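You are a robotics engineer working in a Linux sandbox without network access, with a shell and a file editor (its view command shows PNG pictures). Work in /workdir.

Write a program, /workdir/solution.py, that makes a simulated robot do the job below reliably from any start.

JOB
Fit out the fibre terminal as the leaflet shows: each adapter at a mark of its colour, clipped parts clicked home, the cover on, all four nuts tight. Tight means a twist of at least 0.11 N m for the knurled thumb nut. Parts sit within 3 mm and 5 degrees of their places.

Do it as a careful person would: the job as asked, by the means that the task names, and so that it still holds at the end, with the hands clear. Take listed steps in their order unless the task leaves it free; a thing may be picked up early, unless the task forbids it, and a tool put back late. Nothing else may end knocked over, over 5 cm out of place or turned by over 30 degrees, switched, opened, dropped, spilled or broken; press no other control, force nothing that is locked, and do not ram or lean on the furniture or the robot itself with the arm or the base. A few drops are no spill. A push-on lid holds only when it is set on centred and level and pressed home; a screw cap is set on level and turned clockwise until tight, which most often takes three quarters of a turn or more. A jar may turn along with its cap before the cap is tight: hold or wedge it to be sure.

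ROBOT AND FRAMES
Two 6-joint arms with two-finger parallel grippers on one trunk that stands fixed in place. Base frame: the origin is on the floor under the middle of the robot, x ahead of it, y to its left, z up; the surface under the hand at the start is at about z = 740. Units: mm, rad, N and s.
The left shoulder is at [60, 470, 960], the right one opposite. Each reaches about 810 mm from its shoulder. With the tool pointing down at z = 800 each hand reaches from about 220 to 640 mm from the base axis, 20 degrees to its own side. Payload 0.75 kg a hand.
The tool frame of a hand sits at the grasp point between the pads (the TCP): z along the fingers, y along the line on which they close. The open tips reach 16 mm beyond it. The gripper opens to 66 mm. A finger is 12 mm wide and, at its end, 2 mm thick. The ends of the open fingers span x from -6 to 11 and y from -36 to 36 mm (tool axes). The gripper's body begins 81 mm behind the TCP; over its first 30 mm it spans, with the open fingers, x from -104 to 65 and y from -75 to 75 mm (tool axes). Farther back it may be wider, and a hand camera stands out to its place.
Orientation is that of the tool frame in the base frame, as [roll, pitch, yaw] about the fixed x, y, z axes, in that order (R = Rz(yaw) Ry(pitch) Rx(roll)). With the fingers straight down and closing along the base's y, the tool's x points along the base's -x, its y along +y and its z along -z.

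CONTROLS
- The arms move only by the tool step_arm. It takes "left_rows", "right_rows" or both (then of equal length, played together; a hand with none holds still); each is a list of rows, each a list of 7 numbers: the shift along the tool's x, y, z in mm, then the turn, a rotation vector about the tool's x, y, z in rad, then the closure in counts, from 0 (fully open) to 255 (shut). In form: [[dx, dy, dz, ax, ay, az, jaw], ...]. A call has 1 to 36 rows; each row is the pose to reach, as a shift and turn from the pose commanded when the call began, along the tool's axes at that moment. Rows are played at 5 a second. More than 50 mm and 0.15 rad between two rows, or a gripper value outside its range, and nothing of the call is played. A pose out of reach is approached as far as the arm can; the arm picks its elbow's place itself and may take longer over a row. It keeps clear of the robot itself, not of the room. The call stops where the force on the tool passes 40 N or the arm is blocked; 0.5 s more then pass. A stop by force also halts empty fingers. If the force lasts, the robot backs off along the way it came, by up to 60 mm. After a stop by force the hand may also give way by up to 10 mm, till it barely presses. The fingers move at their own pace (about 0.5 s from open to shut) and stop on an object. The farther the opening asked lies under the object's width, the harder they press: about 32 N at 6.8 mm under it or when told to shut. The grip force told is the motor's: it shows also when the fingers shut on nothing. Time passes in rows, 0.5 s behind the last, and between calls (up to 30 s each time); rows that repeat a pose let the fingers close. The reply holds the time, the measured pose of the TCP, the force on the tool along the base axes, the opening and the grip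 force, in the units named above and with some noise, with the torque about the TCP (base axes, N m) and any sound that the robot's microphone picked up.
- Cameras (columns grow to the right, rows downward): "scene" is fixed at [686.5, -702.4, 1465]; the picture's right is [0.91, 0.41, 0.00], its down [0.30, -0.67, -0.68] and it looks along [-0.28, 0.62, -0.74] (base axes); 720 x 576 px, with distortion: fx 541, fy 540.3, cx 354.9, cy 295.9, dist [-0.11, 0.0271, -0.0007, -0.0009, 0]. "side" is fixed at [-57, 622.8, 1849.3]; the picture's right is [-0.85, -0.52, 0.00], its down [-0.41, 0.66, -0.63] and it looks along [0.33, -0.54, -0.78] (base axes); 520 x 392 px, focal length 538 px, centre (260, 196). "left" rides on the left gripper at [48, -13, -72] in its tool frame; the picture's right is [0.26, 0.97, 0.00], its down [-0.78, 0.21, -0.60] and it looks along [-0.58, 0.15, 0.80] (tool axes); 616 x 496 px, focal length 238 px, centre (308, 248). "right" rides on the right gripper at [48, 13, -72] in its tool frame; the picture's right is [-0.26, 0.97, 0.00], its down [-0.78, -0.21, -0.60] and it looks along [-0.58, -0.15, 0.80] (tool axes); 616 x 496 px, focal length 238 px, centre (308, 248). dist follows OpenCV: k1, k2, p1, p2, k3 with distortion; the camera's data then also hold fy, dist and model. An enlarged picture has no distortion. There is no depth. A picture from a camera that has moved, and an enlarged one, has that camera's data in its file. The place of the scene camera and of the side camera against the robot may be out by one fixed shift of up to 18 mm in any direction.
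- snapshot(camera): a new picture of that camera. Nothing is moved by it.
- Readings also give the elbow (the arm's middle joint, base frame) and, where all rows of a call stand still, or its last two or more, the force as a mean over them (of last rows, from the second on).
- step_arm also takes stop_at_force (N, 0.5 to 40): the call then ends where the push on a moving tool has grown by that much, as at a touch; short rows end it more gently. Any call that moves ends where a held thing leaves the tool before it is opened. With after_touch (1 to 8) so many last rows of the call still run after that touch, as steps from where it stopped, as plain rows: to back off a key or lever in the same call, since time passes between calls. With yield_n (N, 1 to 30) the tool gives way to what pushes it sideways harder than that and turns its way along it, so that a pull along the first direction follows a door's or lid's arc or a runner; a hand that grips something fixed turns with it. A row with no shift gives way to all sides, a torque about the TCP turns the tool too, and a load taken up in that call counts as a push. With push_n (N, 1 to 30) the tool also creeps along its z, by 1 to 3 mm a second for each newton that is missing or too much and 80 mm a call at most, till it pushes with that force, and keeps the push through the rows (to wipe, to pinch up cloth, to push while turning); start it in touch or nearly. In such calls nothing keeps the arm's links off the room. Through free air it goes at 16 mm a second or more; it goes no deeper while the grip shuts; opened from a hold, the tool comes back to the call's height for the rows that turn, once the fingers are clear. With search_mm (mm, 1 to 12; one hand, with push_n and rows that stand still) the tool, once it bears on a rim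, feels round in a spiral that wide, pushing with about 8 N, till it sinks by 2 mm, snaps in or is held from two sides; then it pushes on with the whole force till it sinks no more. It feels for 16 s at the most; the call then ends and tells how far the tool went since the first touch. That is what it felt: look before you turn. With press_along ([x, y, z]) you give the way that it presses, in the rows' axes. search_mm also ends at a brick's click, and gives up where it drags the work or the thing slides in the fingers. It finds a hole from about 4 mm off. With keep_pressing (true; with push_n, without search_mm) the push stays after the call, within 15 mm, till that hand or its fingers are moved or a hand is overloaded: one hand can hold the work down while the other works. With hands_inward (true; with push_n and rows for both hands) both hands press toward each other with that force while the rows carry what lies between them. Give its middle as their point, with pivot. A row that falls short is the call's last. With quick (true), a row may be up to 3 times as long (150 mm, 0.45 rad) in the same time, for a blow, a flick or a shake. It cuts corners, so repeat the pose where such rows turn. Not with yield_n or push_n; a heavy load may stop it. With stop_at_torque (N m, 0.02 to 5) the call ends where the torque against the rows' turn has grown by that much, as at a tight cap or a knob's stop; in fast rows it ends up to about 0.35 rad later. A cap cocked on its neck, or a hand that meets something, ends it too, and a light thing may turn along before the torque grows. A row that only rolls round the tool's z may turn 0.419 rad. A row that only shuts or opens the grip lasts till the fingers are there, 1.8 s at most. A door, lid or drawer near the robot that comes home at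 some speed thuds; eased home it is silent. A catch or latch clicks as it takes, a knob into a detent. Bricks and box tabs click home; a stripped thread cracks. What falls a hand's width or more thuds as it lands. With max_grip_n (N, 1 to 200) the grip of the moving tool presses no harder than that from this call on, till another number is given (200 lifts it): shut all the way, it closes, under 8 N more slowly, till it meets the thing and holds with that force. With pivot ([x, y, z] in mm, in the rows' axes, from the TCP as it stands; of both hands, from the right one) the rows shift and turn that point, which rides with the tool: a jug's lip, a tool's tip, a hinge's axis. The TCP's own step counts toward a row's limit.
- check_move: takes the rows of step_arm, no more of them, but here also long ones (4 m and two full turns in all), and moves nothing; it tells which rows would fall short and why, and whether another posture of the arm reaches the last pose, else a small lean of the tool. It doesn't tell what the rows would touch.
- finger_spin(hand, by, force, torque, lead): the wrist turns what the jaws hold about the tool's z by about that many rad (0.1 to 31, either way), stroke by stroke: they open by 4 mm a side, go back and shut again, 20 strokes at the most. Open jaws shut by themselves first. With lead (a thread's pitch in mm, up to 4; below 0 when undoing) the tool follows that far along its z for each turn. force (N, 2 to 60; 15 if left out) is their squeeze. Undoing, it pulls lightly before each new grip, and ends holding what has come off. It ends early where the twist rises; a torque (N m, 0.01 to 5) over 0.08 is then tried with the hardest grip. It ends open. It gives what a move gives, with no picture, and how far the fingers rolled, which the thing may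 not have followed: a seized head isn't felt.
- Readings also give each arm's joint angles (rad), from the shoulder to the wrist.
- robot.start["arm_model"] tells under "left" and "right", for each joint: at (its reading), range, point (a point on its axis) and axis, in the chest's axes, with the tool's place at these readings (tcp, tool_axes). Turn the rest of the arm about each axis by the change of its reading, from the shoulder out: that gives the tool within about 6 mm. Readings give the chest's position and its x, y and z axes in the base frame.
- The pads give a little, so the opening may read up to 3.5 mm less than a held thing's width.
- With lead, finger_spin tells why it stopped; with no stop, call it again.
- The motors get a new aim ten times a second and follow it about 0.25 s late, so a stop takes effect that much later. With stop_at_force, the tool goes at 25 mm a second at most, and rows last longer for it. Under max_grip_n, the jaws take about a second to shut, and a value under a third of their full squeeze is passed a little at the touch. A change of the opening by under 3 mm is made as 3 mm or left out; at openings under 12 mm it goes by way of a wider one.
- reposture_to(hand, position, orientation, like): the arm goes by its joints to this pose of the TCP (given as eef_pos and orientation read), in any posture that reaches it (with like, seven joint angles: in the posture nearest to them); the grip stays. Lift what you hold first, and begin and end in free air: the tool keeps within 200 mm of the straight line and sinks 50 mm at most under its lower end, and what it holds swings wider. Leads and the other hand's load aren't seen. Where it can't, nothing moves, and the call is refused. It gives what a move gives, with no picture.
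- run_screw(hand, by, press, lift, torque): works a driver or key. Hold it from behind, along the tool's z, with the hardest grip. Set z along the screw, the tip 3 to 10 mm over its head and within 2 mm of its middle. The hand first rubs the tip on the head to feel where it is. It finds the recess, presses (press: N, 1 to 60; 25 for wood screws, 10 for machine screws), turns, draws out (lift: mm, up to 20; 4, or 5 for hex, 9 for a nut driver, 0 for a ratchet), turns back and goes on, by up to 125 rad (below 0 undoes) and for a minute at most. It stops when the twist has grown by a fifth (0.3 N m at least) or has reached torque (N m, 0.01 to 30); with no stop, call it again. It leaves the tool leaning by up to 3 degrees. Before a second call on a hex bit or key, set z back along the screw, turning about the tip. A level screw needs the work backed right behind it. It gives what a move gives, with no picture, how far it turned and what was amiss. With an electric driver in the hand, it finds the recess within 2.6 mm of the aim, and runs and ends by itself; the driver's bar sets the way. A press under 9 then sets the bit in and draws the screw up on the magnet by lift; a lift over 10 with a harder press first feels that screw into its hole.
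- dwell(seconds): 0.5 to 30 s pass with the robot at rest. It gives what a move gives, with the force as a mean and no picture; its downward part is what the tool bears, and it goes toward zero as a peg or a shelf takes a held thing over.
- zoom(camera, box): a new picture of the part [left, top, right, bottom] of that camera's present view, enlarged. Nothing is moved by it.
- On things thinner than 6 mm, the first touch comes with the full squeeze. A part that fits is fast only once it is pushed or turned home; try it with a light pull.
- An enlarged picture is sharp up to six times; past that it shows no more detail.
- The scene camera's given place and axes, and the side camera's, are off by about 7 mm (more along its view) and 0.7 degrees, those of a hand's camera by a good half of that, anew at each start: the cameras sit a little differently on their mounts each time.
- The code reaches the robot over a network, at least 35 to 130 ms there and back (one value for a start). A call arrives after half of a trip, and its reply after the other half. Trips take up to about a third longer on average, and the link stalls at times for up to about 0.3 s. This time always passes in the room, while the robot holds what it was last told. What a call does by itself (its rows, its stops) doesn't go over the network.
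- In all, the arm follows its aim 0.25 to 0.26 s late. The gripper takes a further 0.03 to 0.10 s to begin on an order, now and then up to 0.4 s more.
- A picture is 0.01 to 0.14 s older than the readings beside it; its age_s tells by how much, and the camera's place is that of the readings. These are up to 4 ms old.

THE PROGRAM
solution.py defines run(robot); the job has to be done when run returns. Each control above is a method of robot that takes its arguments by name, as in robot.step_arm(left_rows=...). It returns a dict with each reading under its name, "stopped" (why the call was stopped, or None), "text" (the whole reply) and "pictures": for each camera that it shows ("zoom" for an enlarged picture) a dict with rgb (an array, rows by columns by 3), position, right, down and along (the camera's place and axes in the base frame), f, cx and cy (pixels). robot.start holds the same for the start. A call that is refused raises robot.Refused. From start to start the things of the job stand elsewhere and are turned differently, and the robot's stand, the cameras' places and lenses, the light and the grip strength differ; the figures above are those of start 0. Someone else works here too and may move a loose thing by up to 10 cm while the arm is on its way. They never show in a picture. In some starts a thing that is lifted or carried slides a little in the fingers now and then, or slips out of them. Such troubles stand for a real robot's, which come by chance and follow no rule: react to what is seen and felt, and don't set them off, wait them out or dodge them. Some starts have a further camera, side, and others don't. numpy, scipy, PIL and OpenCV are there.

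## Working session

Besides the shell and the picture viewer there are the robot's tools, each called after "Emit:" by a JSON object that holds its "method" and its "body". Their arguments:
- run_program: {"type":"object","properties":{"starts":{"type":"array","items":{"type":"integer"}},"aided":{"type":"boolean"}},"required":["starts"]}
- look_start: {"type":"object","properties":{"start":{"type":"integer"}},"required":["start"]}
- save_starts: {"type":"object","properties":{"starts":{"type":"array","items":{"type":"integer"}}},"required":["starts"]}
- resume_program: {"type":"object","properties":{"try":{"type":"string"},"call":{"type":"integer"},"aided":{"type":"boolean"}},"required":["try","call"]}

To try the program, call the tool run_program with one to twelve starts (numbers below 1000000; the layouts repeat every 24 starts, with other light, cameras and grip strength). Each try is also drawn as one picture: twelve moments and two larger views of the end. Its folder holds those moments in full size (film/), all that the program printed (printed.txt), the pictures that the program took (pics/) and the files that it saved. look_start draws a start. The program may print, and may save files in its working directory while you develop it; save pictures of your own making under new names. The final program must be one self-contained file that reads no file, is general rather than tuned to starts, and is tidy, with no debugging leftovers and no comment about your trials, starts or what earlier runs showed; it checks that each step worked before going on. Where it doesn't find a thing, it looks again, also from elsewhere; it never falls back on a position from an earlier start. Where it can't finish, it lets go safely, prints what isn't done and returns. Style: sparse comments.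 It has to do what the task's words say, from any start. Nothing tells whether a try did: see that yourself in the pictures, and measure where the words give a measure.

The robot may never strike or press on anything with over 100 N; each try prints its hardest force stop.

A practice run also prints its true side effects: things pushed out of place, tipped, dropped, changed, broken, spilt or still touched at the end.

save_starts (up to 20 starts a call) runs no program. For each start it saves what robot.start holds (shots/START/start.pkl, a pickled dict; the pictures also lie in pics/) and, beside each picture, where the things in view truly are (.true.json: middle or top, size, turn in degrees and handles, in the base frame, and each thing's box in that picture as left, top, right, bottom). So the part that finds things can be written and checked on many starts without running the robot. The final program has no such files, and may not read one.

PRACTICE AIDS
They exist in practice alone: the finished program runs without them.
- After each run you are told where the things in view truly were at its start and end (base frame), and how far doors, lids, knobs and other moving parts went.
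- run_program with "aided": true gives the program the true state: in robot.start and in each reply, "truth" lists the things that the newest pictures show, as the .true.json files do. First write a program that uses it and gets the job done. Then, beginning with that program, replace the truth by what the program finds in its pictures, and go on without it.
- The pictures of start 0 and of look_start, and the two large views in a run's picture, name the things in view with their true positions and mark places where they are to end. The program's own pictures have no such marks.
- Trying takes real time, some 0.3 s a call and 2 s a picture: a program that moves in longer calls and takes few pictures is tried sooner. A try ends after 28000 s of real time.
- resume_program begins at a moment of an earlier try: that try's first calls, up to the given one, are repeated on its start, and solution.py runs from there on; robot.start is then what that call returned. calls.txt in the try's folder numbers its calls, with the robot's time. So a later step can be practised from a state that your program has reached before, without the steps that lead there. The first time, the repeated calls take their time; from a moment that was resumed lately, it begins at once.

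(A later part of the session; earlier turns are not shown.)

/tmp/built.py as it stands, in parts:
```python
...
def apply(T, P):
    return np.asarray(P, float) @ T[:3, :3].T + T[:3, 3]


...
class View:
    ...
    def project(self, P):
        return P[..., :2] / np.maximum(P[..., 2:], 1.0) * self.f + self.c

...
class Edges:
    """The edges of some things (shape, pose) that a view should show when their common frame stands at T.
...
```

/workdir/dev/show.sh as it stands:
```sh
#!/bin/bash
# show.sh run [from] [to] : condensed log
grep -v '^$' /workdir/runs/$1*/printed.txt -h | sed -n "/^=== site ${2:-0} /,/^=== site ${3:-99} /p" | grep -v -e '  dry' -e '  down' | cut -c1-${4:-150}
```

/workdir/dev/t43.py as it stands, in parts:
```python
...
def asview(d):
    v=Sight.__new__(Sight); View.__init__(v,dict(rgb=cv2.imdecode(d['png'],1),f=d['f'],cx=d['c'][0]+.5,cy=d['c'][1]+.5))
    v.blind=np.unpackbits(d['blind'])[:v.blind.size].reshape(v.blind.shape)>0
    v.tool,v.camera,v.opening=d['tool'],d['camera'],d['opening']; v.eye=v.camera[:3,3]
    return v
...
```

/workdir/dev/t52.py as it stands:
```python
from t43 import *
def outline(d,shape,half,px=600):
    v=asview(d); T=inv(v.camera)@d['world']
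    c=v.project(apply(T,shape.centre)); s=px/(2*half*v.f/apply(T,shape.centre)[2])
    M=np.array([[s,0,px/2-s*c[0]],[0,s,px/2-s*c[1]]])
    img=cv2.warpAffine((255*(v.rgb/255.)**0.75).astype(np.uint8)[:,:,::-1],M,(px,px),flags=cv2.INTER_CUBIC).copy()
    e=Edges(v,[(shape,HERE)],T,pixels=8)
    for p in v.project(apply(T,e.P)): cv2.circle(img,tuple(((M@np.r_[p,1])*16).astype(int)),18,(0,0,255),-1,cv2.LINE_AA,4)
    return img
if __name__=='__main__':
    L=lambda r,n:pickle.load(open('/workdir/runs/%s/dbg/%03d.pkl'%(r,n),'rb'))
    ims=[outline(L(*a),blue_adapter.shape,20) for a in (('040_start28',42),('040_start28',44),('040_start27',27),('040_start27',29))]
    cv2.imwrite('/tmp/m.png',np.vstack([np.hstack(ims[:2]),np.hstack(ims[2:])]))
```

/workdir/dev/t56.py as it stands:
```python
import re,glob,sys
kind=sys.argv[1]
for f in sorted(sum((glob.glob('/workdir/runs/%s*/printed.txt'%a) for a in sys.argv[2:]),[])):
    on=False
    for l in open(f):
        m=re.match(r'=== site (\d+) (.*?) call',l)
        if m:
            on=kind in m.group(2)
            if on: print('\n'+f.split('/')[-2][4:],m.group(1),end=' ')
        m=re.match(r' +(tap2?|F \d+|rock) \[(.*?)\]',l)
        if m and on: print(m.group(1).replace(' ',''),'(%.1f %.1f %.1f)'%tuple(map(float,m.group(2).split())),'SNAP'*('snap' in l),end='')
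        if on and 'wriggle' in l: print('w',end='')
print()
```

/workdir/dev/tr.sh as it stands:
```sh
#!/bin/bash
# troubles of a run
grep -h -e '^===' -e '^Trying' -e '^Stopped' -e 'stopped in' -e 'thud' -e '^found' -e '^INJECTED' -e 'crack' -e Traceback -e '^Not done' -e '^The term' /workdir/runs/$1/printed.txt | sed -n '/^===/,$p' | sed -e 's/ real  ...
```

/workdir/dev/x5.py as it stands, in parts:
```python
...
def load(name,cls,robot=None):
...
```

```bash
cd /workdir; python3 dev/t56.py adapter 040_start2 040_start3 038_start25| cut -c1-200; python3 - <<'E'
import json
t=json.load(open('/workdir/shots/4/pics/000_scene.true.json')); t=t if isinstance(t,list) else t['things']
print([(a['name'],a['tilt']) for a in t])
E
```

```text
start25 3 tap (-1.8 -0.2 6.5) F4 (-1.7 0.5 3.4) F4 (-1.8 0.5 2.9) rock (-1.9 0.1 2.5) F8 (-1.7 -0.1 -1.9) SNAP
start25 4 tap (0.1 3.0 7.1) F4 (0.1 3.1 7.0) rock (-2.0 0.5 2.8) F8 (-1.9 0.7 0.9) F8 (-1.8 0.8 0.4) F12 (-2.0 0.7 -4.0) SNAP
start25 5 tap (1.2 1.4 7.8) F4 (1.3 1.6 7.4) rock (-1.9 0.6 3.4) F8 (-1.9 0.2 0.2) F8 (-1.8 0.4 -2.9) SNAP
start25 6 tap (-1.7 -0.4 7.9) F4 (-1.5 -0.6 3.6) F4 (-1.3 -0.9 2.2) F4 (-1.5 -0.9 1.7) F8 (-1.4 -0.4 -3.1) SNAP
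start25 7 tap (-1.0 -0.1 6.0) F4 (-1.6 -0.2 4.2) F4 (-1.7 -0.2 3.2) F4 (-1.6 -0.3 2.0) F4 (-1.6 -0.3 1.7) F8 (-1.9 -0.4 0.5) F8 (-1.8 -0.2 -3.4) SNAP
start25 8 tap (-1.7 0.1 5.9) F4 (-1.7 -1.0 3.3) F4 (-1.8 -1.2 1.8) F4 (-1.8 -1.2 1.7) F8 (-1.7 -0.9 -3.0) SNAP
start26 3 tap (-1.5 -0.9 6.7) F4 (-1.6 -0.6 3.9) F4 (-1.6 -0.7 3.2) rock (-1.8 -0.7 -0.5) SNAP
start26 4 tap (0.2 -1.2 8.4) tap2 (-1.1 -0.4 5.8) F4 (-1.0 -0.3 3.9) F4 (-1.4 -0.6 3.1) rock (-1.1 -0.2 -0.8) SNAP
start26 5 tap (-1.1 -0.1 6.5) F4 (-1.1 -0.7 5.0) F4 (-1.1 -0.7 4.0) F4 (-1.0 -0.7 3.1) F4 (-1.0 -0.7 2.8) rock (-0.9 -0.8 -0.6) SNAP
start26 6 tap (-0.5 2.0 9.0) tap2 (-0.7 2.1 8.8) tap (-0.8 0.1 6.6) F4 (-1.1 0.2 4.5) F4 (-1.1 0.2 3.1) F4 (-1.1 0.2 3.0) rock (-1.1 0.2 -1.3) SNAP
start26 7 tap (-0.3 0.2 7.3) F4 (-0.4 -0.1 4.8) F4 (-0.5 -0.1 3.4) F4 (-0.5 -0.1 3.1) rock (-0.6 0.3 -1.7) SNAP
start26 8 tap (-0.6 -0.4 6.8) F4 (-0.7 -0.3 5.0) F4 (-0.9 -0.3 3.8) F4 (-0.9 -0.3 3.0) F4 (-0.9 -0.2 2.5) rock (-0.8 -0.5 -0.8) SNAP
start27 3 tap (-1.1 0.0 7.3) F4 (-1.2 0.1 4.4) F4 (-1.1 0.2 3.6) F4 (-1.2 0.1 3.3) rock (-1.3 0.0 -1.0) SNAP
start27 4 tap (-1.1 -1.6 8.5) tap2 (-1.1 -1.6 8.4) tap (1.2 0.6 8.0) F4 (1.2 0.6 7.9) rock (1.1 0.5 7.8) wwF8 (-1.3 0.1 0.9) F8 (-1.4 -0.0 -2.5) SNAP
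start27 5 tap (-0.7 0.2 7.4) F4 (-0.9 0.3 5.2) F4 (-0.8 0.3 3.8) F4 (-0.7 0.2 3.3) rock (-0.8 0.6 -1.4) SNAP
start27 6 tap (1.7 2.0 8.4) tap2 (1.7 2.1 8.4) tap (0.8 1.1 8.1) F4 (0.7 1.2 8.2) rock (0.8 1.5 8.0) wF8 (-1.8 -0.1 1.6) F8 (-1.8 -0.1 -2.0) SNAP
start27 7 tap (0.7 0.4 7.0) F4 (0.9 0.9 6.9) rock (1.4 2.6 6.7) wF8 (-2.1 -0.0 -2.0) SNAP
start27 8 tap (-0.1 -0.5 6.8) F4 (-1.7 -0.1 3.9) F4 (-1.5 -0.1 2.6) F4 (-1.6 0.1 1.6) F4 (-2.0 -0.1 -1.2) SNAP
start28 3 tap (0.5 -0.9 8.2) F4 (0.6 -1.6 8.1) rock (0.5 -1.9 8.1) wwwF8 (-2.2 -1.1 -2.4) SNAP
start28 4 tap (0.3 -3.6 8.4) tap2 (0.4 -3.7 8.3) tap (1.0 0.9 7.5) F4 (1.1 0.5 7.4) rock (0.7 -1.7 7.5) wwF8 (-2.6 -0.5 -2.5) SNAP
start28 5 tap (-1.8 0.1 6.7) F4 (-1.9 -0.6 2.9) F4 (-1.9 -0.7 1.8) F4 (-2.0 -0.7 -2.3) SNAP
start28 6 tap (-0.5 2.6 8.2) F4 (-0.7 2.8 8.1) rock (-1.1 3.6 8.2) wwwwwwwwtap (0.9 1.9 7.2) F4 (0.9 2.0 7.2) rock (0.4 4.8 7.1) wwwwwwwwtap (-0.5 2.4 8.1) F4 (-0.7 2.5 7.9) rock (-1.1 3.5 7.7) wwwwww
start28 7 tap (-0.3 1.7 8.3) tap2 (-0.7 2.6 8.2) F4 (-1.0 3.0 8.3) rock (-0.7 1.9 -2.3) F8 (-1.0 2.1 -2.9) F12 (-1.1 2.2 -3.2) F16 (-1.2 2.4 -3.2) F20 (-1.3 2.4 -3.4) F24 (-1.4 2.6 -3.6) tap (-0.8 1.5
start28 8 tap (0.0 0.1 7.6) F4 (-0.3 0.5 7.4) rock (-0.5 0.7 7.3) wwwwwF8 (-2.2 -0.5 -3.2) F12 (-2.3 -0.4 -3.5) F16 (-2.4 -0.3 -3.7) F20 (-2.6 -0.4 -3.5) F24 (-2.6 -0.4 -3.6) tap (-0.3 1.4 8.7) tap2 (
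start31 3 tap (-1.4 -0.7 7.5) F4 (-1.4 -0.2 4.9) F4 (-1.7 -0.3 3.6) F4 (-1.7 -0.3 3.5) rock (-1.5 -0.4 2.4) F8 (-1.7 -0.1 -1.7) SNAP
start31 4 tap (-1.4 -0.1 7.7) F4 (-1.3 -0.5 5.3) F4 (-1.5 -0.4 4.2) F4 (-1.6 -0.4 3.8) rock (-1.6 -0.5 2.9) F8 (-1.6 -0.4 1.6) F8 (-1.4 -0.3 -1.2) SNAP
start31 5 tap (-1.4 0.2 6.9) F4 (-1.6 -0.3 4.8) F4 (-1.7 -0.3 3.3) F4 (-1.8 -0.3 2.8) rock (-1.5 -0.4 1.8) F8 (-1.5 -0.0 -1.3) SNAP
start31 6 tap (-0.3 0.1 7.1) F4 (-1.6 -0.3 4.2) F4 (-1.6 -0.5 2.5) F4 (-1.6 -0.5 2.1) rock (-1.6 -0.6 -2.2) SNAP
start31 7 tap (0.6 -0.1 7.7) F4 (-0.7 -0.6 5.1) F4 (-0.6 -0.6 3.7) F4 (-0.9 -0.6 3.1) rock (-1.0 -0.6 -1.4) SNAP
start31 8 tap (0.2 -0.0 6.8) F4 (-1.1 -0.6 4.2) F4 (-1.2 -0.8 2.4) F4 (-1.3 -0.6 1.7) F8 (-1.2 -0.8 -2.2) SNAP
start32 3 tap (-0.9 -0.7 7.3) F4 (-1.0 -0.3 5.1) F4 (-0.9 -0.5 3.5) F4 (-0.9 -0.6 3.3) rock (-0.6 -0.3 2.7) F8 (-0.6 0.0 -1.9) SNAP
start32 4 tap (-0.6 -0.5 7.3) F4 (-0.9 -0.4 4.5) F4 (-1.0 -0.6 2.8) F4 (-1.0 -0.8 2.4) rock (0.6 0.7 -1.1) SNAP
start32 5 tap (-0.8 0.1 7.0) F4 (-0.6 -0.7 4.6) F4 (-0.8 -0.8 3.9) rock (-0.8 -0.7 2.1) F8 (-0.8 -0.8 1.8) F12 (-0.7 -0.7 -2.2) SNAP
start32 6 tap (-1.0 -0.3 6.8) F4 (-1.0 -0.6 4.5) F4 (-1.1 -0.5 3.0) F4 (-1.1 -0.6 2.4) rock (-0.7 -0.3 -1.9) SNAP
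start32 7 tap (1.0 1.9 7.5) F4 (0.9 1.9 7.4) rock (1.2 1.9 7.4) wF8 (-0.8 -0.6 2.2) F8 (-0.8 -0.7 1.2) F8 (-0.8 -0.7 0.7) F12 (-1.1 -0.8 -3.0) SNAP
start32 8 tap (0.7 2.3 8.1) F4 (0.8 2.3 8.1) rock (1.2 2.5 7.7) wwwF8 (-1.1 4.3 -0.9) F8 (-1.4 4.0 -2.3) F8 (-1.3 4.1 -2.3) F12 (-1.3 4.1 -2.3) F16 (-1.3 4.1 -2.4) F20 (-1.2 4.2 -2.8) F24 (-1.2 4.2 -2
[('terminal shell', 0), ('cable clamp', 0), ('splice deck', 0), ('clear terminal cover', 0), ('blue adapter', 0), ('blue adapter', 0), ('green adapter', 0), ('green adapter', 0), ('blue adapter', 0), ('green adapter', 0), ('cable grommet', 90), ('cable grommet', 90), ('fibre spool', 0), ('fibre spool', 0), ('splitter module', 90), ('knurled thumb nut', 0)]
```

```bash
cd /workdir/dev; cat > t60.py <<'E'
from t52 import *
L=lambda r,n:pickle.load(open('/workdir/runs/%s/dbg/%03d.pkl'%(r,n),'rb'))
ims=[]
for n in (42,51,52,57,59,60,61,62,63,65,68,69,70,71,75,76,77,78,81,82,83):
    d=L('040_start28',n); im=outline(d,blue_adapter.shape,26,260); cv2.putText(im,'%d %s %.1f'%(n,d['tag'][:5],d['world'][2,2]),(3,18),0,0.6,(0,0,0),2); ims.append(im)
cv2.imwrite('/tmp/m.png',np.vstack([np.hstack(ims[k:k+7]) for k in range(0,21,7)]))
E
python3 t60.py
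```

```text
(no output)
```

View /tmp/m.png

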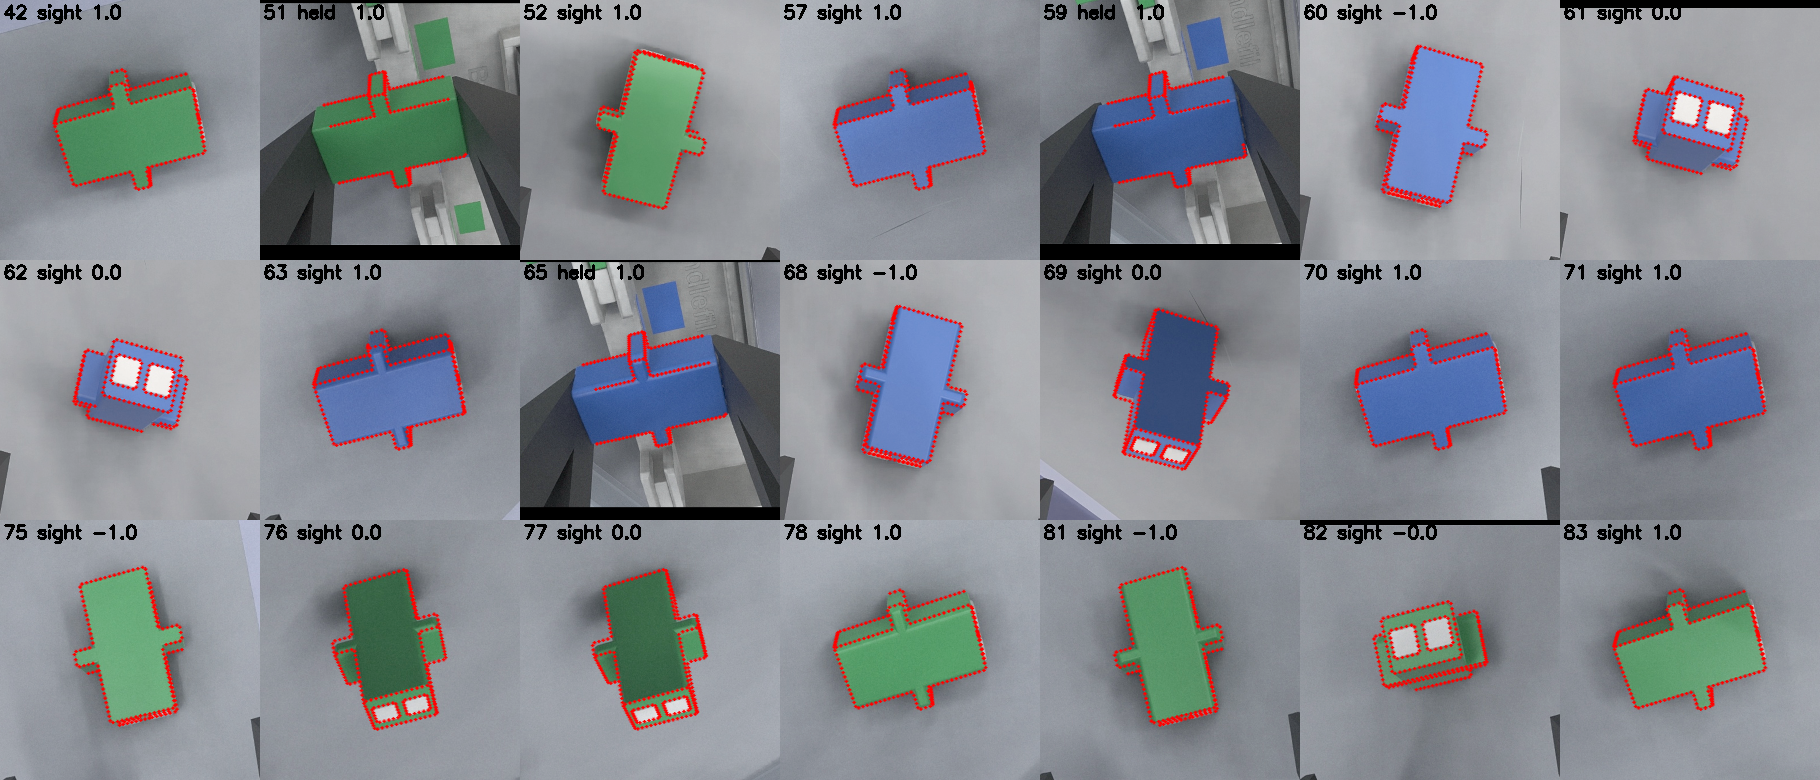

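```bash
cd /workdir; for k in grommet spool holder; do python3 dev/t56.py $k 040_start2 040_start3 040_start4 | cut -c1-250; done; python3 dev/t56.py cover 040 038 | cut -c1-300
```

```text
start26 9 tap (0.3 0.5 11.4) F4 (0.1 0.8 5.0) F4 (-0.1 0.4 2.4) F4 (-0.1 -0.1 2.4) rock (-0.1 -0.3 2.2) F8 (0.1 -0.3 2.2) F12 (0.3 -0.1 1.2) SNAP
start26 10 tap (1.0 -2.1 15.2) tap2 (0.9 -2.3 15.2) tap (-0.9 0.2 13.5) tap2 (-0.4 -0.2 9.5) F4 (-0.6 0.1 3.0) F4 (-0.4 -0.2 1.4) F4 (-0.3 -0.3 1.4) F8 (-0.3 -0.3 1.1) F12 (-0.2 -0.3 0.4) SNAP
start27 9 tap (-0.1 -0.2 13.1) tap2 (-0.8 0.5 10.1) F4 (-0.3 1.1 3.3) F4 (-0.5 0.5 0.2) F4 (-0.6 0.3 0.1) F8 (-0.7 0.3 0.0) F12 (-0.4 0.5 -1.0) SNAP
start27 10 tap (-1.4 -1.7 16.1) tap2 (-1.5 -1.9 16.1) tap (0.3 0.5 13.7) tap2 (0.8 1.1 9.9) F4 (0.8 1.0 4.4) F4 (0.6 0.9 1.7) F4 (0.5 0.6 1.6) F8 (0.3 0.5 1.5) F12 (0.4 0.7 0.3) SNAP
start28 9 tap (-1.2 -0.7 13.6) tap2 (-1.2 0.4 5.3) F4 (-1.1 0.3 0.9) F4 (-0.9 0.1 0.7) F8 (-0.8 -0.3 0.6) F12 (-0.8 -0.3 -0.4) SNAP
start28 10 tap (0.2 -2.5 15.1) tap2 (0.2 -2.8 15.0) tap (0.1 -0.2 13.0) tap2 (-0.5 0.2 6.2) F4 (-0.2 -0.1 0.8) F4 (-0.2 -0.5 0.8) F8 (-0.3 -0.6 0.6) F12 (-0.6 -0.4 -0.4) SNAP
start31 9 tap (-0.9 -2.2 15.2) tap2 (-1.2 -2.5 14.9) tap (-0.0 -0.3 11.4) F4 (-0.4 0.1 7.5) F4 (-0.4 -0.1 3.9) F4 (-0.5 0.0 1.1) F4 (-0.6 -0.1 0.8) F8 (-0.7 -0.3 0.6) F12 (-0.7 0.0 -0.2) SNAP
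start31 10 tap (-2.1 -1.3 14.8) tap2 (-1.9 -1.3 14.4) tap (-0.7 -0.6 13.4) tap2 (-0.5 -0.6 13.0) tap (0.7 0.2 13.2) tap2 (-0.1 -0.0 10.3) F4 (0.1 0.2 8.1) F4 (0.1 0.1 5.5) F4 (0.1 0.1 3.1) F4 (-0.2 0.1 1.6) F4 (-0.3 0.1 1.2) F8 (-0.0 -0.1 0.6) F12 (-
start32 9 tap (-0.9 -1.0 13.9) tap2 (-0.8 -0.7 13.4) tap (0.2 -0.2 11.1) F4 (0.2 -0.3 4.6) F4 (-0.1 -0.2 1.2) F4 (-0.2 -0.3 1.0) F8 (-0.1 -0.3 -0.0) SNAP
start32 10 tap (-2.7 -2.5 15.5) tap2 (-2.8 -2.7 15.5) tap (-0.3 -0.8 13.4) tap2 (0.6 -0.5 9.8) F4 (0.4 0.1 4.9) F4 (0.6 -0.2 1.4) F4 (0.5 -0.3 1.3) F8 (0.4 -0.5 1.3) F12 (0.3 -0.4 0.3) SNAP
start43 9 tap (1.9 -1.5 15.2) tap2 (2.0 -1.6 15.1) tap (2.0 -1.1 15.1) tap2 (2.1 -1.1 14.9) tap (0.3 0.3 14.1) tap2 (-0.5 -0.1 13.0) tap (0.6 0.7 14.1) tap2 (0.5 0.4 13.9) F4 (0.2 0.1 13.4) rock (-3.4 0.5 3.7) F8 (-3.0 0.5 0.4) F8 (-3.2 0.1 -0.5) SNA
start43 10 tap (1.4 0.2 14.6) tap2 (1.1 -0.2 14.1) tap (1.1 1.5 14.4) tap2 (1.4 1.3 14.4) tap (-0.0 0.3 13.3) tap2 (-0.5 -0.2 12.6) tap (0.9 -0.5 14.5) tap2 (-0.4 -0.6 13.1) tap (0.0 0.5 13.9) tap2 (0.1 0.1 13.4) F4 (-0.0 -0.3 12.6) F4 (-0.9 -0.5 8.0

start26 0 tap (-0.5 0.1 8.8) F4 (-0.5 0.3 2.4) F4 (-0.5 -0.2 1.6) F4 (-0.5 -0.2 1.6) F8 (-0.4 -0.3 1.5) F12 (-0.4 -0.2 1.5) rock (-0.0 -0.0 -0.5) SNAP
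start26 1 tap (-0.6 -1.2 12.8) tap2 (-0.5 0.4 7.6) F4 (-0.7 0.9 1.6) F4 (-0.6 0.5 1.4) F8 (-0.5 0.2 1.3) F12 (-0.3 0.6 0.4) SNAP
start27 0 tap (-0.1 -0.1 11.2) F4 (0.4 1.0 5.0) F4 (0.4 1.1 1.3) F4 (0.1 0.7 1.1) F8 (0.2 0.5 0.8) F12 (0.3 1.0 -0.3) SNAP
start27 1 tap (-0.3 -0.1 11.7) F4 (0.6 0.6 6.6) F4 (0.4 0.6 1.6) F4 (0.1 0.2 1.3) F8 (0.1 0.0 1.2) F12 (0.0 0.3 0.1) SNAP
start28 0 tap (-0.5 -1.1 11.8) F4 (-0.6 -0.6 6.6) F4 (-0.6 -0.3 1.6) F4 (-0.6 -0.7 1.4) F8 (-0.5 -0.7 1.2) F12 (-0.3 -0.4 -0.4) SNAP
start28 1 tap (-0.4 -0.6 9.3) F4 (-0.7 -0.1 3.3) F4 (-0.5 -0.5 1.2) F4 (-0.4 -0.6 1.2) F8 (-0.3 -0.5 1.1) F12 (-0.2 -0.6 0.9) rock (-0.2 -0.3 -0.4) SNAP
start31 0 tap (-0.5 0.0 10.1) F4 (0.0 0.3 3.9) F4 (-0.1 0.4 1.3) F4 (-0.5 0.1 1.2) F8 (-0.6 -0.0 1.1) F12 (-0.6 -0.0 1.0) rock (-0.4 0.1 -0.1) SNAP
start31 1 tap (-0.1 0.1 11.1) F4 (0.1 0.2 6.5) F4 (0.1 0.2 1.5) F4 (0.1 0.1 1.2) F8 (-0.1 -0.0 1.2) F12 (-0.4 -0.4 0.3) SNAP
start32 0 tap (-1.0 -1.6 12.9) tap2 (-0.8 -0.8 11.4) F4 (-0.2 0.1 4.9) F4 (-0.3 -0.3 1.7) F4 (-0.3 -0.7 1.6) F8 (-0.2 -0.7 1.2) F12 (0.1 -0.6 0.3) SNAP
start32 1 tap (0.1 -0.5 11.4) F4 (1.2 -0.1 7.1) F4 (1.1 -0.0 2.6) F4 (0.9 -0.1 1.3) F4 (0.7 -0.2 1.4) F8 (0.6 -0.3 1.3) F12 (0.5 -0.5 1.2) rock (1.0 -0.3 0.1) SNAP
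start43 0 tap (-0.8 -0.6 8.2) F4 (-0.5 -0.7 1.9) F4 (-0.2 -1.0 1.5) F8 (-0.5 -0.8 0.3) SNAP
start43 1 tap (0.6 -0.7 8.7) F4 (0.8 -1.1 1.6) F4 (0.2 -0.8 1.0) F8 (0.0 -0.8 0.9) F12 (-0.1 -0.7 0.6) rock (-0.2 -0.8 -1.0) SNAP

start26 15 tap (-0.4 0.6 3.0) tap2 (-0.5 0.6 2.9) tap (-0.2 0.9 4.0) tap2 (-0.6 0.5 2.9) tap (0.4 0.1 2.9) tap2 (0.2 0.2 2.7) F4 (0.2 0.2 2.6) rock (-0.1 0.7 2.5) F8 (-0.0 0.6 2.5) F12 (0.1 0.1 1.5) SNAP
start26 16 tap (0.0 0.6 2.1) F4 (-0.1 0.5 1.9) F8 (-0.2 0.5 1.8) F12 (-0.1 0.1 1.2) SNAP
start27 15 tap (0.7 1.5 4.6) tap2 (-0.1 0.7 2.2) F4 (0.0 0.9 1.9) F8 (-0.1 0.9 1.8) F12 (-0.3 0.8 0.8) SNAP
start27 16 tap (0.0 -0.3 2.1) F4 (-0.0 0.6 2.1) rock (-0.1 1.1 1.9) F8 (-0.1 1.1 1.8) F12 (-0.5 0.6 1.0) SNAP
start28 15 tap (-1.2 1.4 4.8) tap2 (-0.6 0.4 2.2) F4 (-0.8 0.6 2.1) rock (-0.8 0.6 1.3) SNAP
start28 16 tap (-0.7 0.2 2.2) F4 (-0.9 0.5 2.0) F8 (-0.6 0.3 0.9) SNAP
start31 15 tap (0.4 0.2 1.9) F4 (0.4 0.2 1.6) F8 (0.2 0.1 1.5) F12 (0.1 -0.1 0.9) SNAP
start31 16 tap (0.7 0.1 1.3) F4 (0.6 0.5 1.0) F8 (0.6 0.5 1.0) F12 (0.2 0.3 0.3) SNAP
start32 15 tap (1.3 1.4 4.5) tap2 (1.1 1.1 4.2) tap (-0.1 0.5 2.1) F4 (0.1 0.6 1.9) F8 (-0.1 0.5 1.1) SNAP
start32 16 tap (1.6 2.6 5.8) tap2 (1.6 2.6 5.8) tap (-0.1 0.3 2.1) F4 (-0.1 0.6 1.8) F8 (-0.2 0.5 1.8) F12 (-0.4 0.2 0.9) SNAP
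start43 15 tap (0.1 1.0 3.2) tap2 (0.2 0.7 1.8) F4 (0.5 0.8 1.4) F8 (0.5 0.8 1.3) F12 (0.3 0.6 0.7) SNAP
start43 16 tap (1.3 2.4 4.3) tap2 (0.5 1.0 1.7) F4 (0.7 1.2 1.3) F8 (0.7 0.9 0.6) SNAP

start17 17 tap (-0.9 0.6 8.9) F4 (-0.3 -1.0 2.3) F4 (-0.1 -0.7 -0.1) F4 (-0.2 -0.5 -0.3) F8 (-0.2 -0.5 -0.2) 
start18 17 tap (1.3 2.3 13.7) tap2 (1.6 2.4 12.3) tap (-0.3 -0.9 9.0) F4 (-0.5 -1.1 2.2) F4 (-0.2 -0.2 -0.2) F4 (-0.2 -0.2 -0.2) F8 (-0.2 -0.1 -0.4) 
start24 17 
start25 17 tap (-1.5 -2.0 13.4) tap2 (-1.4 -2.0 13.2) tap (-0.4 0.3 7.5) F4 (0.7 0.8 2.1) F4 (0.8 0.6 0.5) F4 (0.8 0.5 0.4) F8 (0.8 0.5 0.3) 
start0 17 tap (-0.6 0.4 7.7) F4 (0.8 0.4 1.2) F4 (-0.2 0.1 0.7) F8 (-0.1 0.0 0.4) 
start12 17 tap (-0.6 -0.4 9.0) F4 (1.1 0.3 3.9) F4 (0.8 0.2 0.6) F4 (0.8 0.0 0.4) F8 (0.8 -0.1 0.1) 
start26 17 tap (-1.0 1.6 13.1) tap2 (-1.0 1.6 13.1) tap (-0.9 2.4 13.8) tap2 (-0.9 2.4 13.8) tap (-0.1 0.2 7.4) F4 (0.6 -1.2 1.4) F4 (0.5 -0.8 0.8) F8 (0.4 -0.8 0.9) 
start27 17 tap (-0.1 -1.7 13.4) tap2 (-0.1 -1.8 13.5) tap (-0.6 -2.2 13.5) tap2 (-0.6 -2.3 13.5) tap (-0.4 -0.8 13.5) tap2 (-0.5 -1.1 13.4) tap (-0.7 -1.6 13.2) tap2 (-0.7 -1.6 13.2) tap (-0.2 -0.4 13.2) tap2 (-0.2 -0.5 13.3) tap (-0.4 -0.3 12.0) tap2 (-0.5 -0.6 11.9) tap (-2.0 -1.1 12.0) tap2 (-1.9
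start28 17 tap (-0.4 -1.2 11.9) tap2 (-0.2 -1.5 11.8) tap (-0.2 -1.5 12.1) tap2 (-0.9 0.3 4.2) F4 (-0.7 -0.8 -0.2) F4 (-0.7 -0.8 -0.3) F8 (-0.6 -0.9 -0.3) 
start31 17 tap (-1.5 -0.7 9.1) F4 (-0.2 0.9 3.4) F4 (-0.0 1.1 -0.3) F4 (0.0 0.9 -0.4) F8 (-0.1 0.8 -0.5) 
start32 17 tap (-2.2 0.5 7.7) F4 (-1.2 0.6 1.4) F4 (-1.8 0.0 -1.6) F4 (-1.8 0.1 -1.8) F8 (-1.7 -0.1 -1.9) 
start43 17 tap (-0.2 0.1 7.5) F4 (-0.1 0.5 0.8) F4 (0.1 0.4 0.1) F8 (0.2 0.6 0.1) 
```

```bash
cd /workdir; dev/show.sh 040_start27 17 18 | grep -v tap2 | cut -c1-130; dev/tr.sh 040_start27; dev/tr.sh 040_start26;  dev/tr.sh 040_start31;  dev/tr.sh 040_start32
```

```text
=== site 17 cover call 801 t 1534.20 real 1653.42 cpu 144.94 rss 307
pick cover right miss [-0.69 -0.28  0.17] z -1.65 change [ 0.77  0.37 -0.  ]
  opening 15.50 16.00
  shell 0.51 1043 [-1.02  1.21  0.09 -0.15  0.25  0.04]
  held 0.68 0.67 [ 0.34  0.06 -0.14 -0.05 -0.01  0.02] [ 3.72 -0.01 -3.54  0.64 -0.79  0.1 ]
  tap [-0.13 -1.74 13.44] entry 12.60 [-2.8 -1.6 10.2] []
  shell 0.53 1016 [ 1.01 -1.25 -0.02 -0.2  -0.07 -0.  ]
  held 0.70 0.68 [ 2.13  0.   -0.09  0.03  0.82 -0.08] [ 3.51 -0.38 -3.9   0.36 -0.86  0.18]
  tap [-0.61 -2.2  13.52] entry 12.60 [-1.4 -1.7  8.7] []
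  shell 0.51 1062 [-0.13  0.37 -0.05 -0.07  0.05 -0.03]
  held 0.65 0.71 [-0.03 -0.03 -0.11 -0.01  0.71 -0.13] [ 0.7  -0.01 -2.03  0.38 -0.11 -0.1 ]
  tap [-0.39 -0.81 13.48] entry 12.60 [-4.7 -1.7  9.4] []
  shell 0.50 1094 [-0.05  0.   -0.11  0.02 -0.13  0.04]
  held 0.66 0.69 [-0.17 -0.03 -0.22  0.02  0.67 -0.06] [ 0.12 -0.03 -0.85  0.16  0.42 -0.05]
  tap [-0.73 -1.61 13.19] entry 12.60 [ 1.  -0.2 10.1] []
  shell 0.48 1091 [ 0.01 -0.15 -0.01  0.05 -0.    0.02]
  held 0.63 0.68 [-0.02  0.11 -0.12  0.06  0.66 -0.1 ] [ 1.46 -0.17 -3.68  0.41 -0.84  0.11]
  tap [-0.22 -0.42 13.22] entry 12.60 [-6.8 -3.7 10.9] []
  shell 0.50 1042 [ 0.21 -0.    0.24 -0.14 -0.01  0.02]
  held 0.60 0.69 [-0.11 -0.13 -0.15 -0.01  0.56  0.05] [ 0.25 -0.1  -0.95  0.09  0.24  0.06]
  tap [-0.41 -0.34 11.96] entry 12.60 [-4.2 -1.6  7.4] []
  shell 0.50 1106 [-0.8  -0.09 -0.08  0.07  0.05 -0.07]
  held 0.63 0.66 [ 0.03  0.09 -0.04  0.07  0.25  0.04] [ 0.19  0.04 -0.38  0.15  0.12  0.07]
  tap [-1.96 -1.06 12.  ] entry 12.60 [ 2.6  0.7 12. ] []
  shell 0.49 1082 [ 0.48 -0.04  0.    0.14 -0.03  0.03]
  held 0.69 0.70 [-0.08 -0.06 -0.04 -0.05  0.32 -0.01] [ 0.01 -0.08 -0.22 -0.07  0.26 -0.  ]
  tap [-0.13  0.99 12.32] entry 12.60 [-1.2 -1.5  6.7] []
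Trying again: the cover does not go in
  at call 882
  let go 41.50 41.40 [21.86 21.88 21.89 21.9  21.91]
pick cover right miss [-1.27 -0.36 -0.23] z -1.74 change [ 1.96  0.03 -0.  ]
  opening 15.50 16.00
  shell 0.51 1048 [ 0.32  0.27  0.   -0.13 -0.01 -0.02]
  held 0.68 0.70 [ 1.99  0.21 -0.12  0.11  0.72 -0.17] [ 3.33 -0.32 -4.02  0.21 -1.06  0.12]
  tap [-0.74 -2.21 13.56] entry 12.60 [-1.6 -0.4 10.1] []
  shell 0.50 1085 [-0.07 -0.2  -0.16  0.04  0.04  0.04]
  held 0.71 0.69 [-0.04 -0.08 -0.07  0.01  0.73 -0.06] [ 1.16 -0.25 -3.45  0.49 -0.76  0.09]
  tap [-1.27 -2.47 13.76] entry 12.60 [-1.1 -0.6 11.2] []
  shell 0.48 1101 [-0.15  0.11  0.08 -0.04 -0.02  0.04]
  held 0.61 0.70 [-0.05 -0.35 -0.38 -0.21  0.62  0.1 ] [ 0.54 -0.03 -1.77  0.33  0.03 -0.01]
  tap [-0.12 -0.31 12.  ] entry 12.60 [-4.  -3.3  7.7] []
  shell 0.49 1095 [ 0.07  0.05 -0.08 -0.07 -0.01 -0.02]
  held 0.68 0.70 [-0.08  0.1   0.06  0.09 -0.08 -0.04] [ 0.44  0.08 -1.38  0.35 -0.72  0.01]
  tap [-0.78  0.19 12.17] entry 12.60 [-5.1 -3.5  5.8] []
  shell 0.53 1025 [-0.3   0.34  0.11  0.15 -0.02 -0.01]
  held 0.67 0.70 [ 0.03  0.05 -0.07  0.08  0.13 -0.01] [ 0.16  0.02 -0.35  0.15  0.01  0.01]
  tap [-1.08 -0.91 11.91] entry 12.60 [-0.8  0.2  4.7] []
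  shell 0.49 1054 [ 0.17 -0.65  0.07 -0.04 -0.01 -0.01]
  held 0.70 0.72 [ 0.03 -0.09 -0.03 -0.04  0.09  0.06] [ 0.03 -0.11 -0.03 -0.17  0.1   0.05]
  tap [-0.32  0.16 11.66] entry 12.60 [-0.8 -0.3  6.7] []
   F 4 [-0.32  0.02 11.57] [ 1.9  1.7 13.8] []
   rock [-1.53 -1.14 11.65] [ 0.1  0.4 11.5] []
   wriggle 0 0 1 0.12
   wriggle 0 0 -1 -0.04
   wriggle 0 1 1 -0.20
   wriggle 0 1 -1 -0.05
   wriggle 1 0 1 0.22
   wriggle 1 0 -1 0.19
   wriggle 1 1 1 0.06
   wriggle 1 1 -1 -0.17
  shell 0.49 1059 [-0.85  0.63 -0.09  0.19  0.15 -0.03]
  held 0.47 0.74 [-0.68  0.06  0.06  0.08 -0.07 -0.16] [ 1.05 -0.   -1.09  0.03 -3.9   0.  ]
  tap [-0.8  -1.6  10.55] entry 12.60 [-6.  -2.5  5.6] []
  shell 0.48 1063 [ 0.59 -0.23 -0.05 -0.19  0.01  0.03]
  held 0.70 0.68 [ 0.21 -0.46  0.07 -0.37 -0.68  0.25] [ 0.19 -0.54  0.12 -0.52 -0.67  0.26]
  tap [-0.48 -1.19 11.79] entry 12.60 [-0.9  0.1  3.7] []
  shell 0.54 1028 [ 0.35  0.42  0.08 -0.19  0.   -0.05]
  held 0.68 0.68 [ 0.15  0.03  0.07  0.05 -0.61  0.1 ] [ 0.13  0.03  0.16  0.07 -0.57  0.11]
  tap [ 0.26 -0.36 10.54] entry 12.60 [-1.4 -1.   3.9] []
  shell 0.49 1110 [-0.27 -0.17  0.04  0.06  0.04  0.04]
  held 0.67 0.69 [ 0.15 -0.1   0.09 -0.01 -0.53  0.05] [ 0.07  0.01  0.34 -0.03 -0.42 -0.01]
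  tap [-0.48  0.17  9.21] entry 12.60 [0.3 0.3 1.6] []
   F 4 [-1.13  1.51  2.99] [2.4 1.3 2.4] []
   F 4 [-1.19  1.53 -1.81] [1.7 1.  5. ] []
   F 4 [-1.22  1.43 -2.02] [ 0.3 -0.6 12.4] []
   F 8 [-1.32  1.39 -2.2 ] [-3.3 -2.7 15.8] []
  let go 41.50 41.40 [18.71 18.73 18.96 21.27 24.26]
  shell 0.56 929 [-0.19 -0.26 -0.07  0.07  0.06 -0.03]
  seat 0.80 [-0.75  0.47 -1.78  0.09  0.32 -0.08]
=== site 18 nut call 1019 t 1881.90 real 2080.36 cpu 169.20 rss 307
; #0 spool c105 t283; #1 spool c137 t338; #2 splitter c176 t418; #3 blue adapter c212 t496; #4 blue adapter c235 t539; #5 green adapter c270 t596; #6 green adapter c289 t628; #7 blue adapter c326 t691; #8 green adapter c352 t738; #9 grommet c375 t779; #10 grommet c409 t843; #11 clamp c462 t936; #12 nut c499 t1008; #13 nut c602 t1166; #14 deck c718 t1356; #15 holder c749 t1430; #16 holder c768 t1462; 
#17 cover c801 t1534 | ! the cover does not go in
#18 nut c1019 t1881; 
#19 nut c1136 t2076 | The terminal is fitted out.

; #0 spool c100 t286; #1 spool c136 t361; 
#2 splitter c168 t427 | 2 ! the splitter does not click, so it is upside down
#3 blue adapter c350 t818; #4 blue adapter c371 t856; #5 green adapter c390 t888; #6 green adapter c415 t930; #7 blue adapter c448 t985; #8 green adapter c478 t1049; #9 grommet c498 t1086; #10 grommet c553 t1189; #11 clamp c613 t1299; #12 nut c642 t1352; #13 nut c745 t1519; #14 deck c869 t1706; #15 holder c908 t1793; #16 holder c957 t1883; #17 cover c990 t1952; #18 nut c1028 t2005; 
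#19 nut c1141 t2176 | The terminal is fitted out.

; #0 spool c101 t289; #1 spool c133 t357; 
#2 splitter c166 t425 | ! the splitter does not click, so it is upside down
#3 blue adapter c288 t674; #4 blue adapter c309 t712; #5 green adapter c348 t792; #6 green adapter c368 t824; #7 blue adapter c390 t862; #8 green adapter c420 t919; #9 grommet c452 t982; #10 grommet c521 t1112; #11 clamp c589 t1233; #12 nut c635 t1325; #13 nut c747 t1504; #14 deck c858 t1678; #15 holder c891 t1748; #16 holder c916 t1799; #17 cover c952 t1880; #18 nut c975 t1918; 
#19 nut c1083 t2089 | The terminal is fitted out.

; #0 spool c88 t243; 
#1 spool c123 t302 | ! the spool is not where it should be | found spool 0.91 [361.04 241.14 748.43] [0. 0. 1.]
#2 splitter c165 t386; #3 blue adapter c199 t449; #4 blue adapter c219 t484; #5 green adapter c242 t522; #6 green adapter c277 t584; #7 blue adapter c308 t641; 
#8 green adapter c348 t729 | 2 ! the green adapter does not click, so it is upside down
#9 grommet c512 t1084; #10 grommet c607 t1270; #11 clamp c669 t1393; #12 nut c718 t1483; #13 nut c830 t1648; #14 deck c942 t1821; #15 holder c975 t1892; #16 holder c1017 t1967; #17 cover c1058 t2052; #18 nut c1082 t2091; 
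#19 nut c1195 t2263 | The terminal is fitted out.
```

```bash
cd /workdir/dev; python3 - <<'E'
from t52 import *
fs=[f for f in sorted(glob.glob('/workdir/runs/040_start27/dbg/*.pkl')) if pickle.load(open(f,'rb'))['tag']=='held cover']
print(fs[0],len(fs))
for f in fs:
    d=pickle.load(open(f,'rb')); G=inv(d['tool'])@d['world']; print(d['n'],G[:3,3],np.degrees(G[:2,2]),np.degrees(G[1,0]),d['f'])
d=pickle.load(open(fs[2],'rb')); v=asview(d); print(v.size)
img=cv2.resize(v.rgb[:,:,::-1],None,fx=1.6,fy=1.6,interpolation=cv2.INTER_CUBIC).copy(); T=inv(v.camera)@d['world']
e=Edges(v,[(COVER,HERE)],T,pixels=8)
for p in v.project(apply(T,e.P)): cv2.circle(img,tuple(((p+.5)*1.6*16-8).astype(int)),18,(0,0,255),-1,cv2.LINE_AA,4)
cv2.imwrite('/tmp/m.png',img)
E
```

```text
/workdir/runs/040_start27/dbg/115.pkl 18
115 [ 3.54  0.16 37.9 ] [ 0.01 -0.2 ] -0.14321341355634154 237.9
117 [ 1.41  0.16 37.99] [-0.81 -0.23] -0.22489182490748263 237.9
119 [ 1.44  0.13 38.1 ] [-1.52 -0.23] -0.35106318817575155 237.9
121 [ 1.61  0.1  38.32] [-2.19 -0.26] -0.40913818423622594 237.9
123 [ 1.63  0.21 38.44] [-2.85 -0.32] -0.5091386586331901 237.9
125 [ 1.43  0.12 39.41] [-3.1  -0.42] -0.4489839480151869 237.9
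127 [ 1.4   0.2  39.45] [-3.35 -0.49] -0.4081295797912803 237.9
129 [ 1.48  0.15 39.49] [-3.67 -0.45] -0.41434213972902334 237.9
132 [ 2.56  0.23 38.14] [-0.72 -0.17] -0.32201588266964637 237.9
134 [ 2.6   0.15 38.21] [-1.45 -0.18] -0.3808154122494643 237.9
136 [ 2.11  0.13 39.99] [-1.48 -0.52] -0.3931823098136355 237.9
138 [ 2.19  0.23 39.93] [-1.4 -0.6] -0.4326089640967912 237.9
140 [ 2.16  0.28 40.  ] [-1.53 -0.69] -0.44412029833945216 237.9
142 [ 2.13  0.19 40.04] [-1.62 -0.65] -0.38725624979580403 237.9
144 [ 1.11  0.19 41.16] [ 2.3  -0.65] -0.4272166140167882 237.9
146 [ 0.91 -0.27 41.08] [ 2.98 -0.27] -0.18467902062146968 237.9
148 [ 0.76 -0.24 41.01] [ 3.59 -0.32] -0.08467485438302196 237.9
150 [ 0.61 -0.34 40.91] [ 4.13 -0.31] -0.04116097087589364 237.9
[616 496]
```

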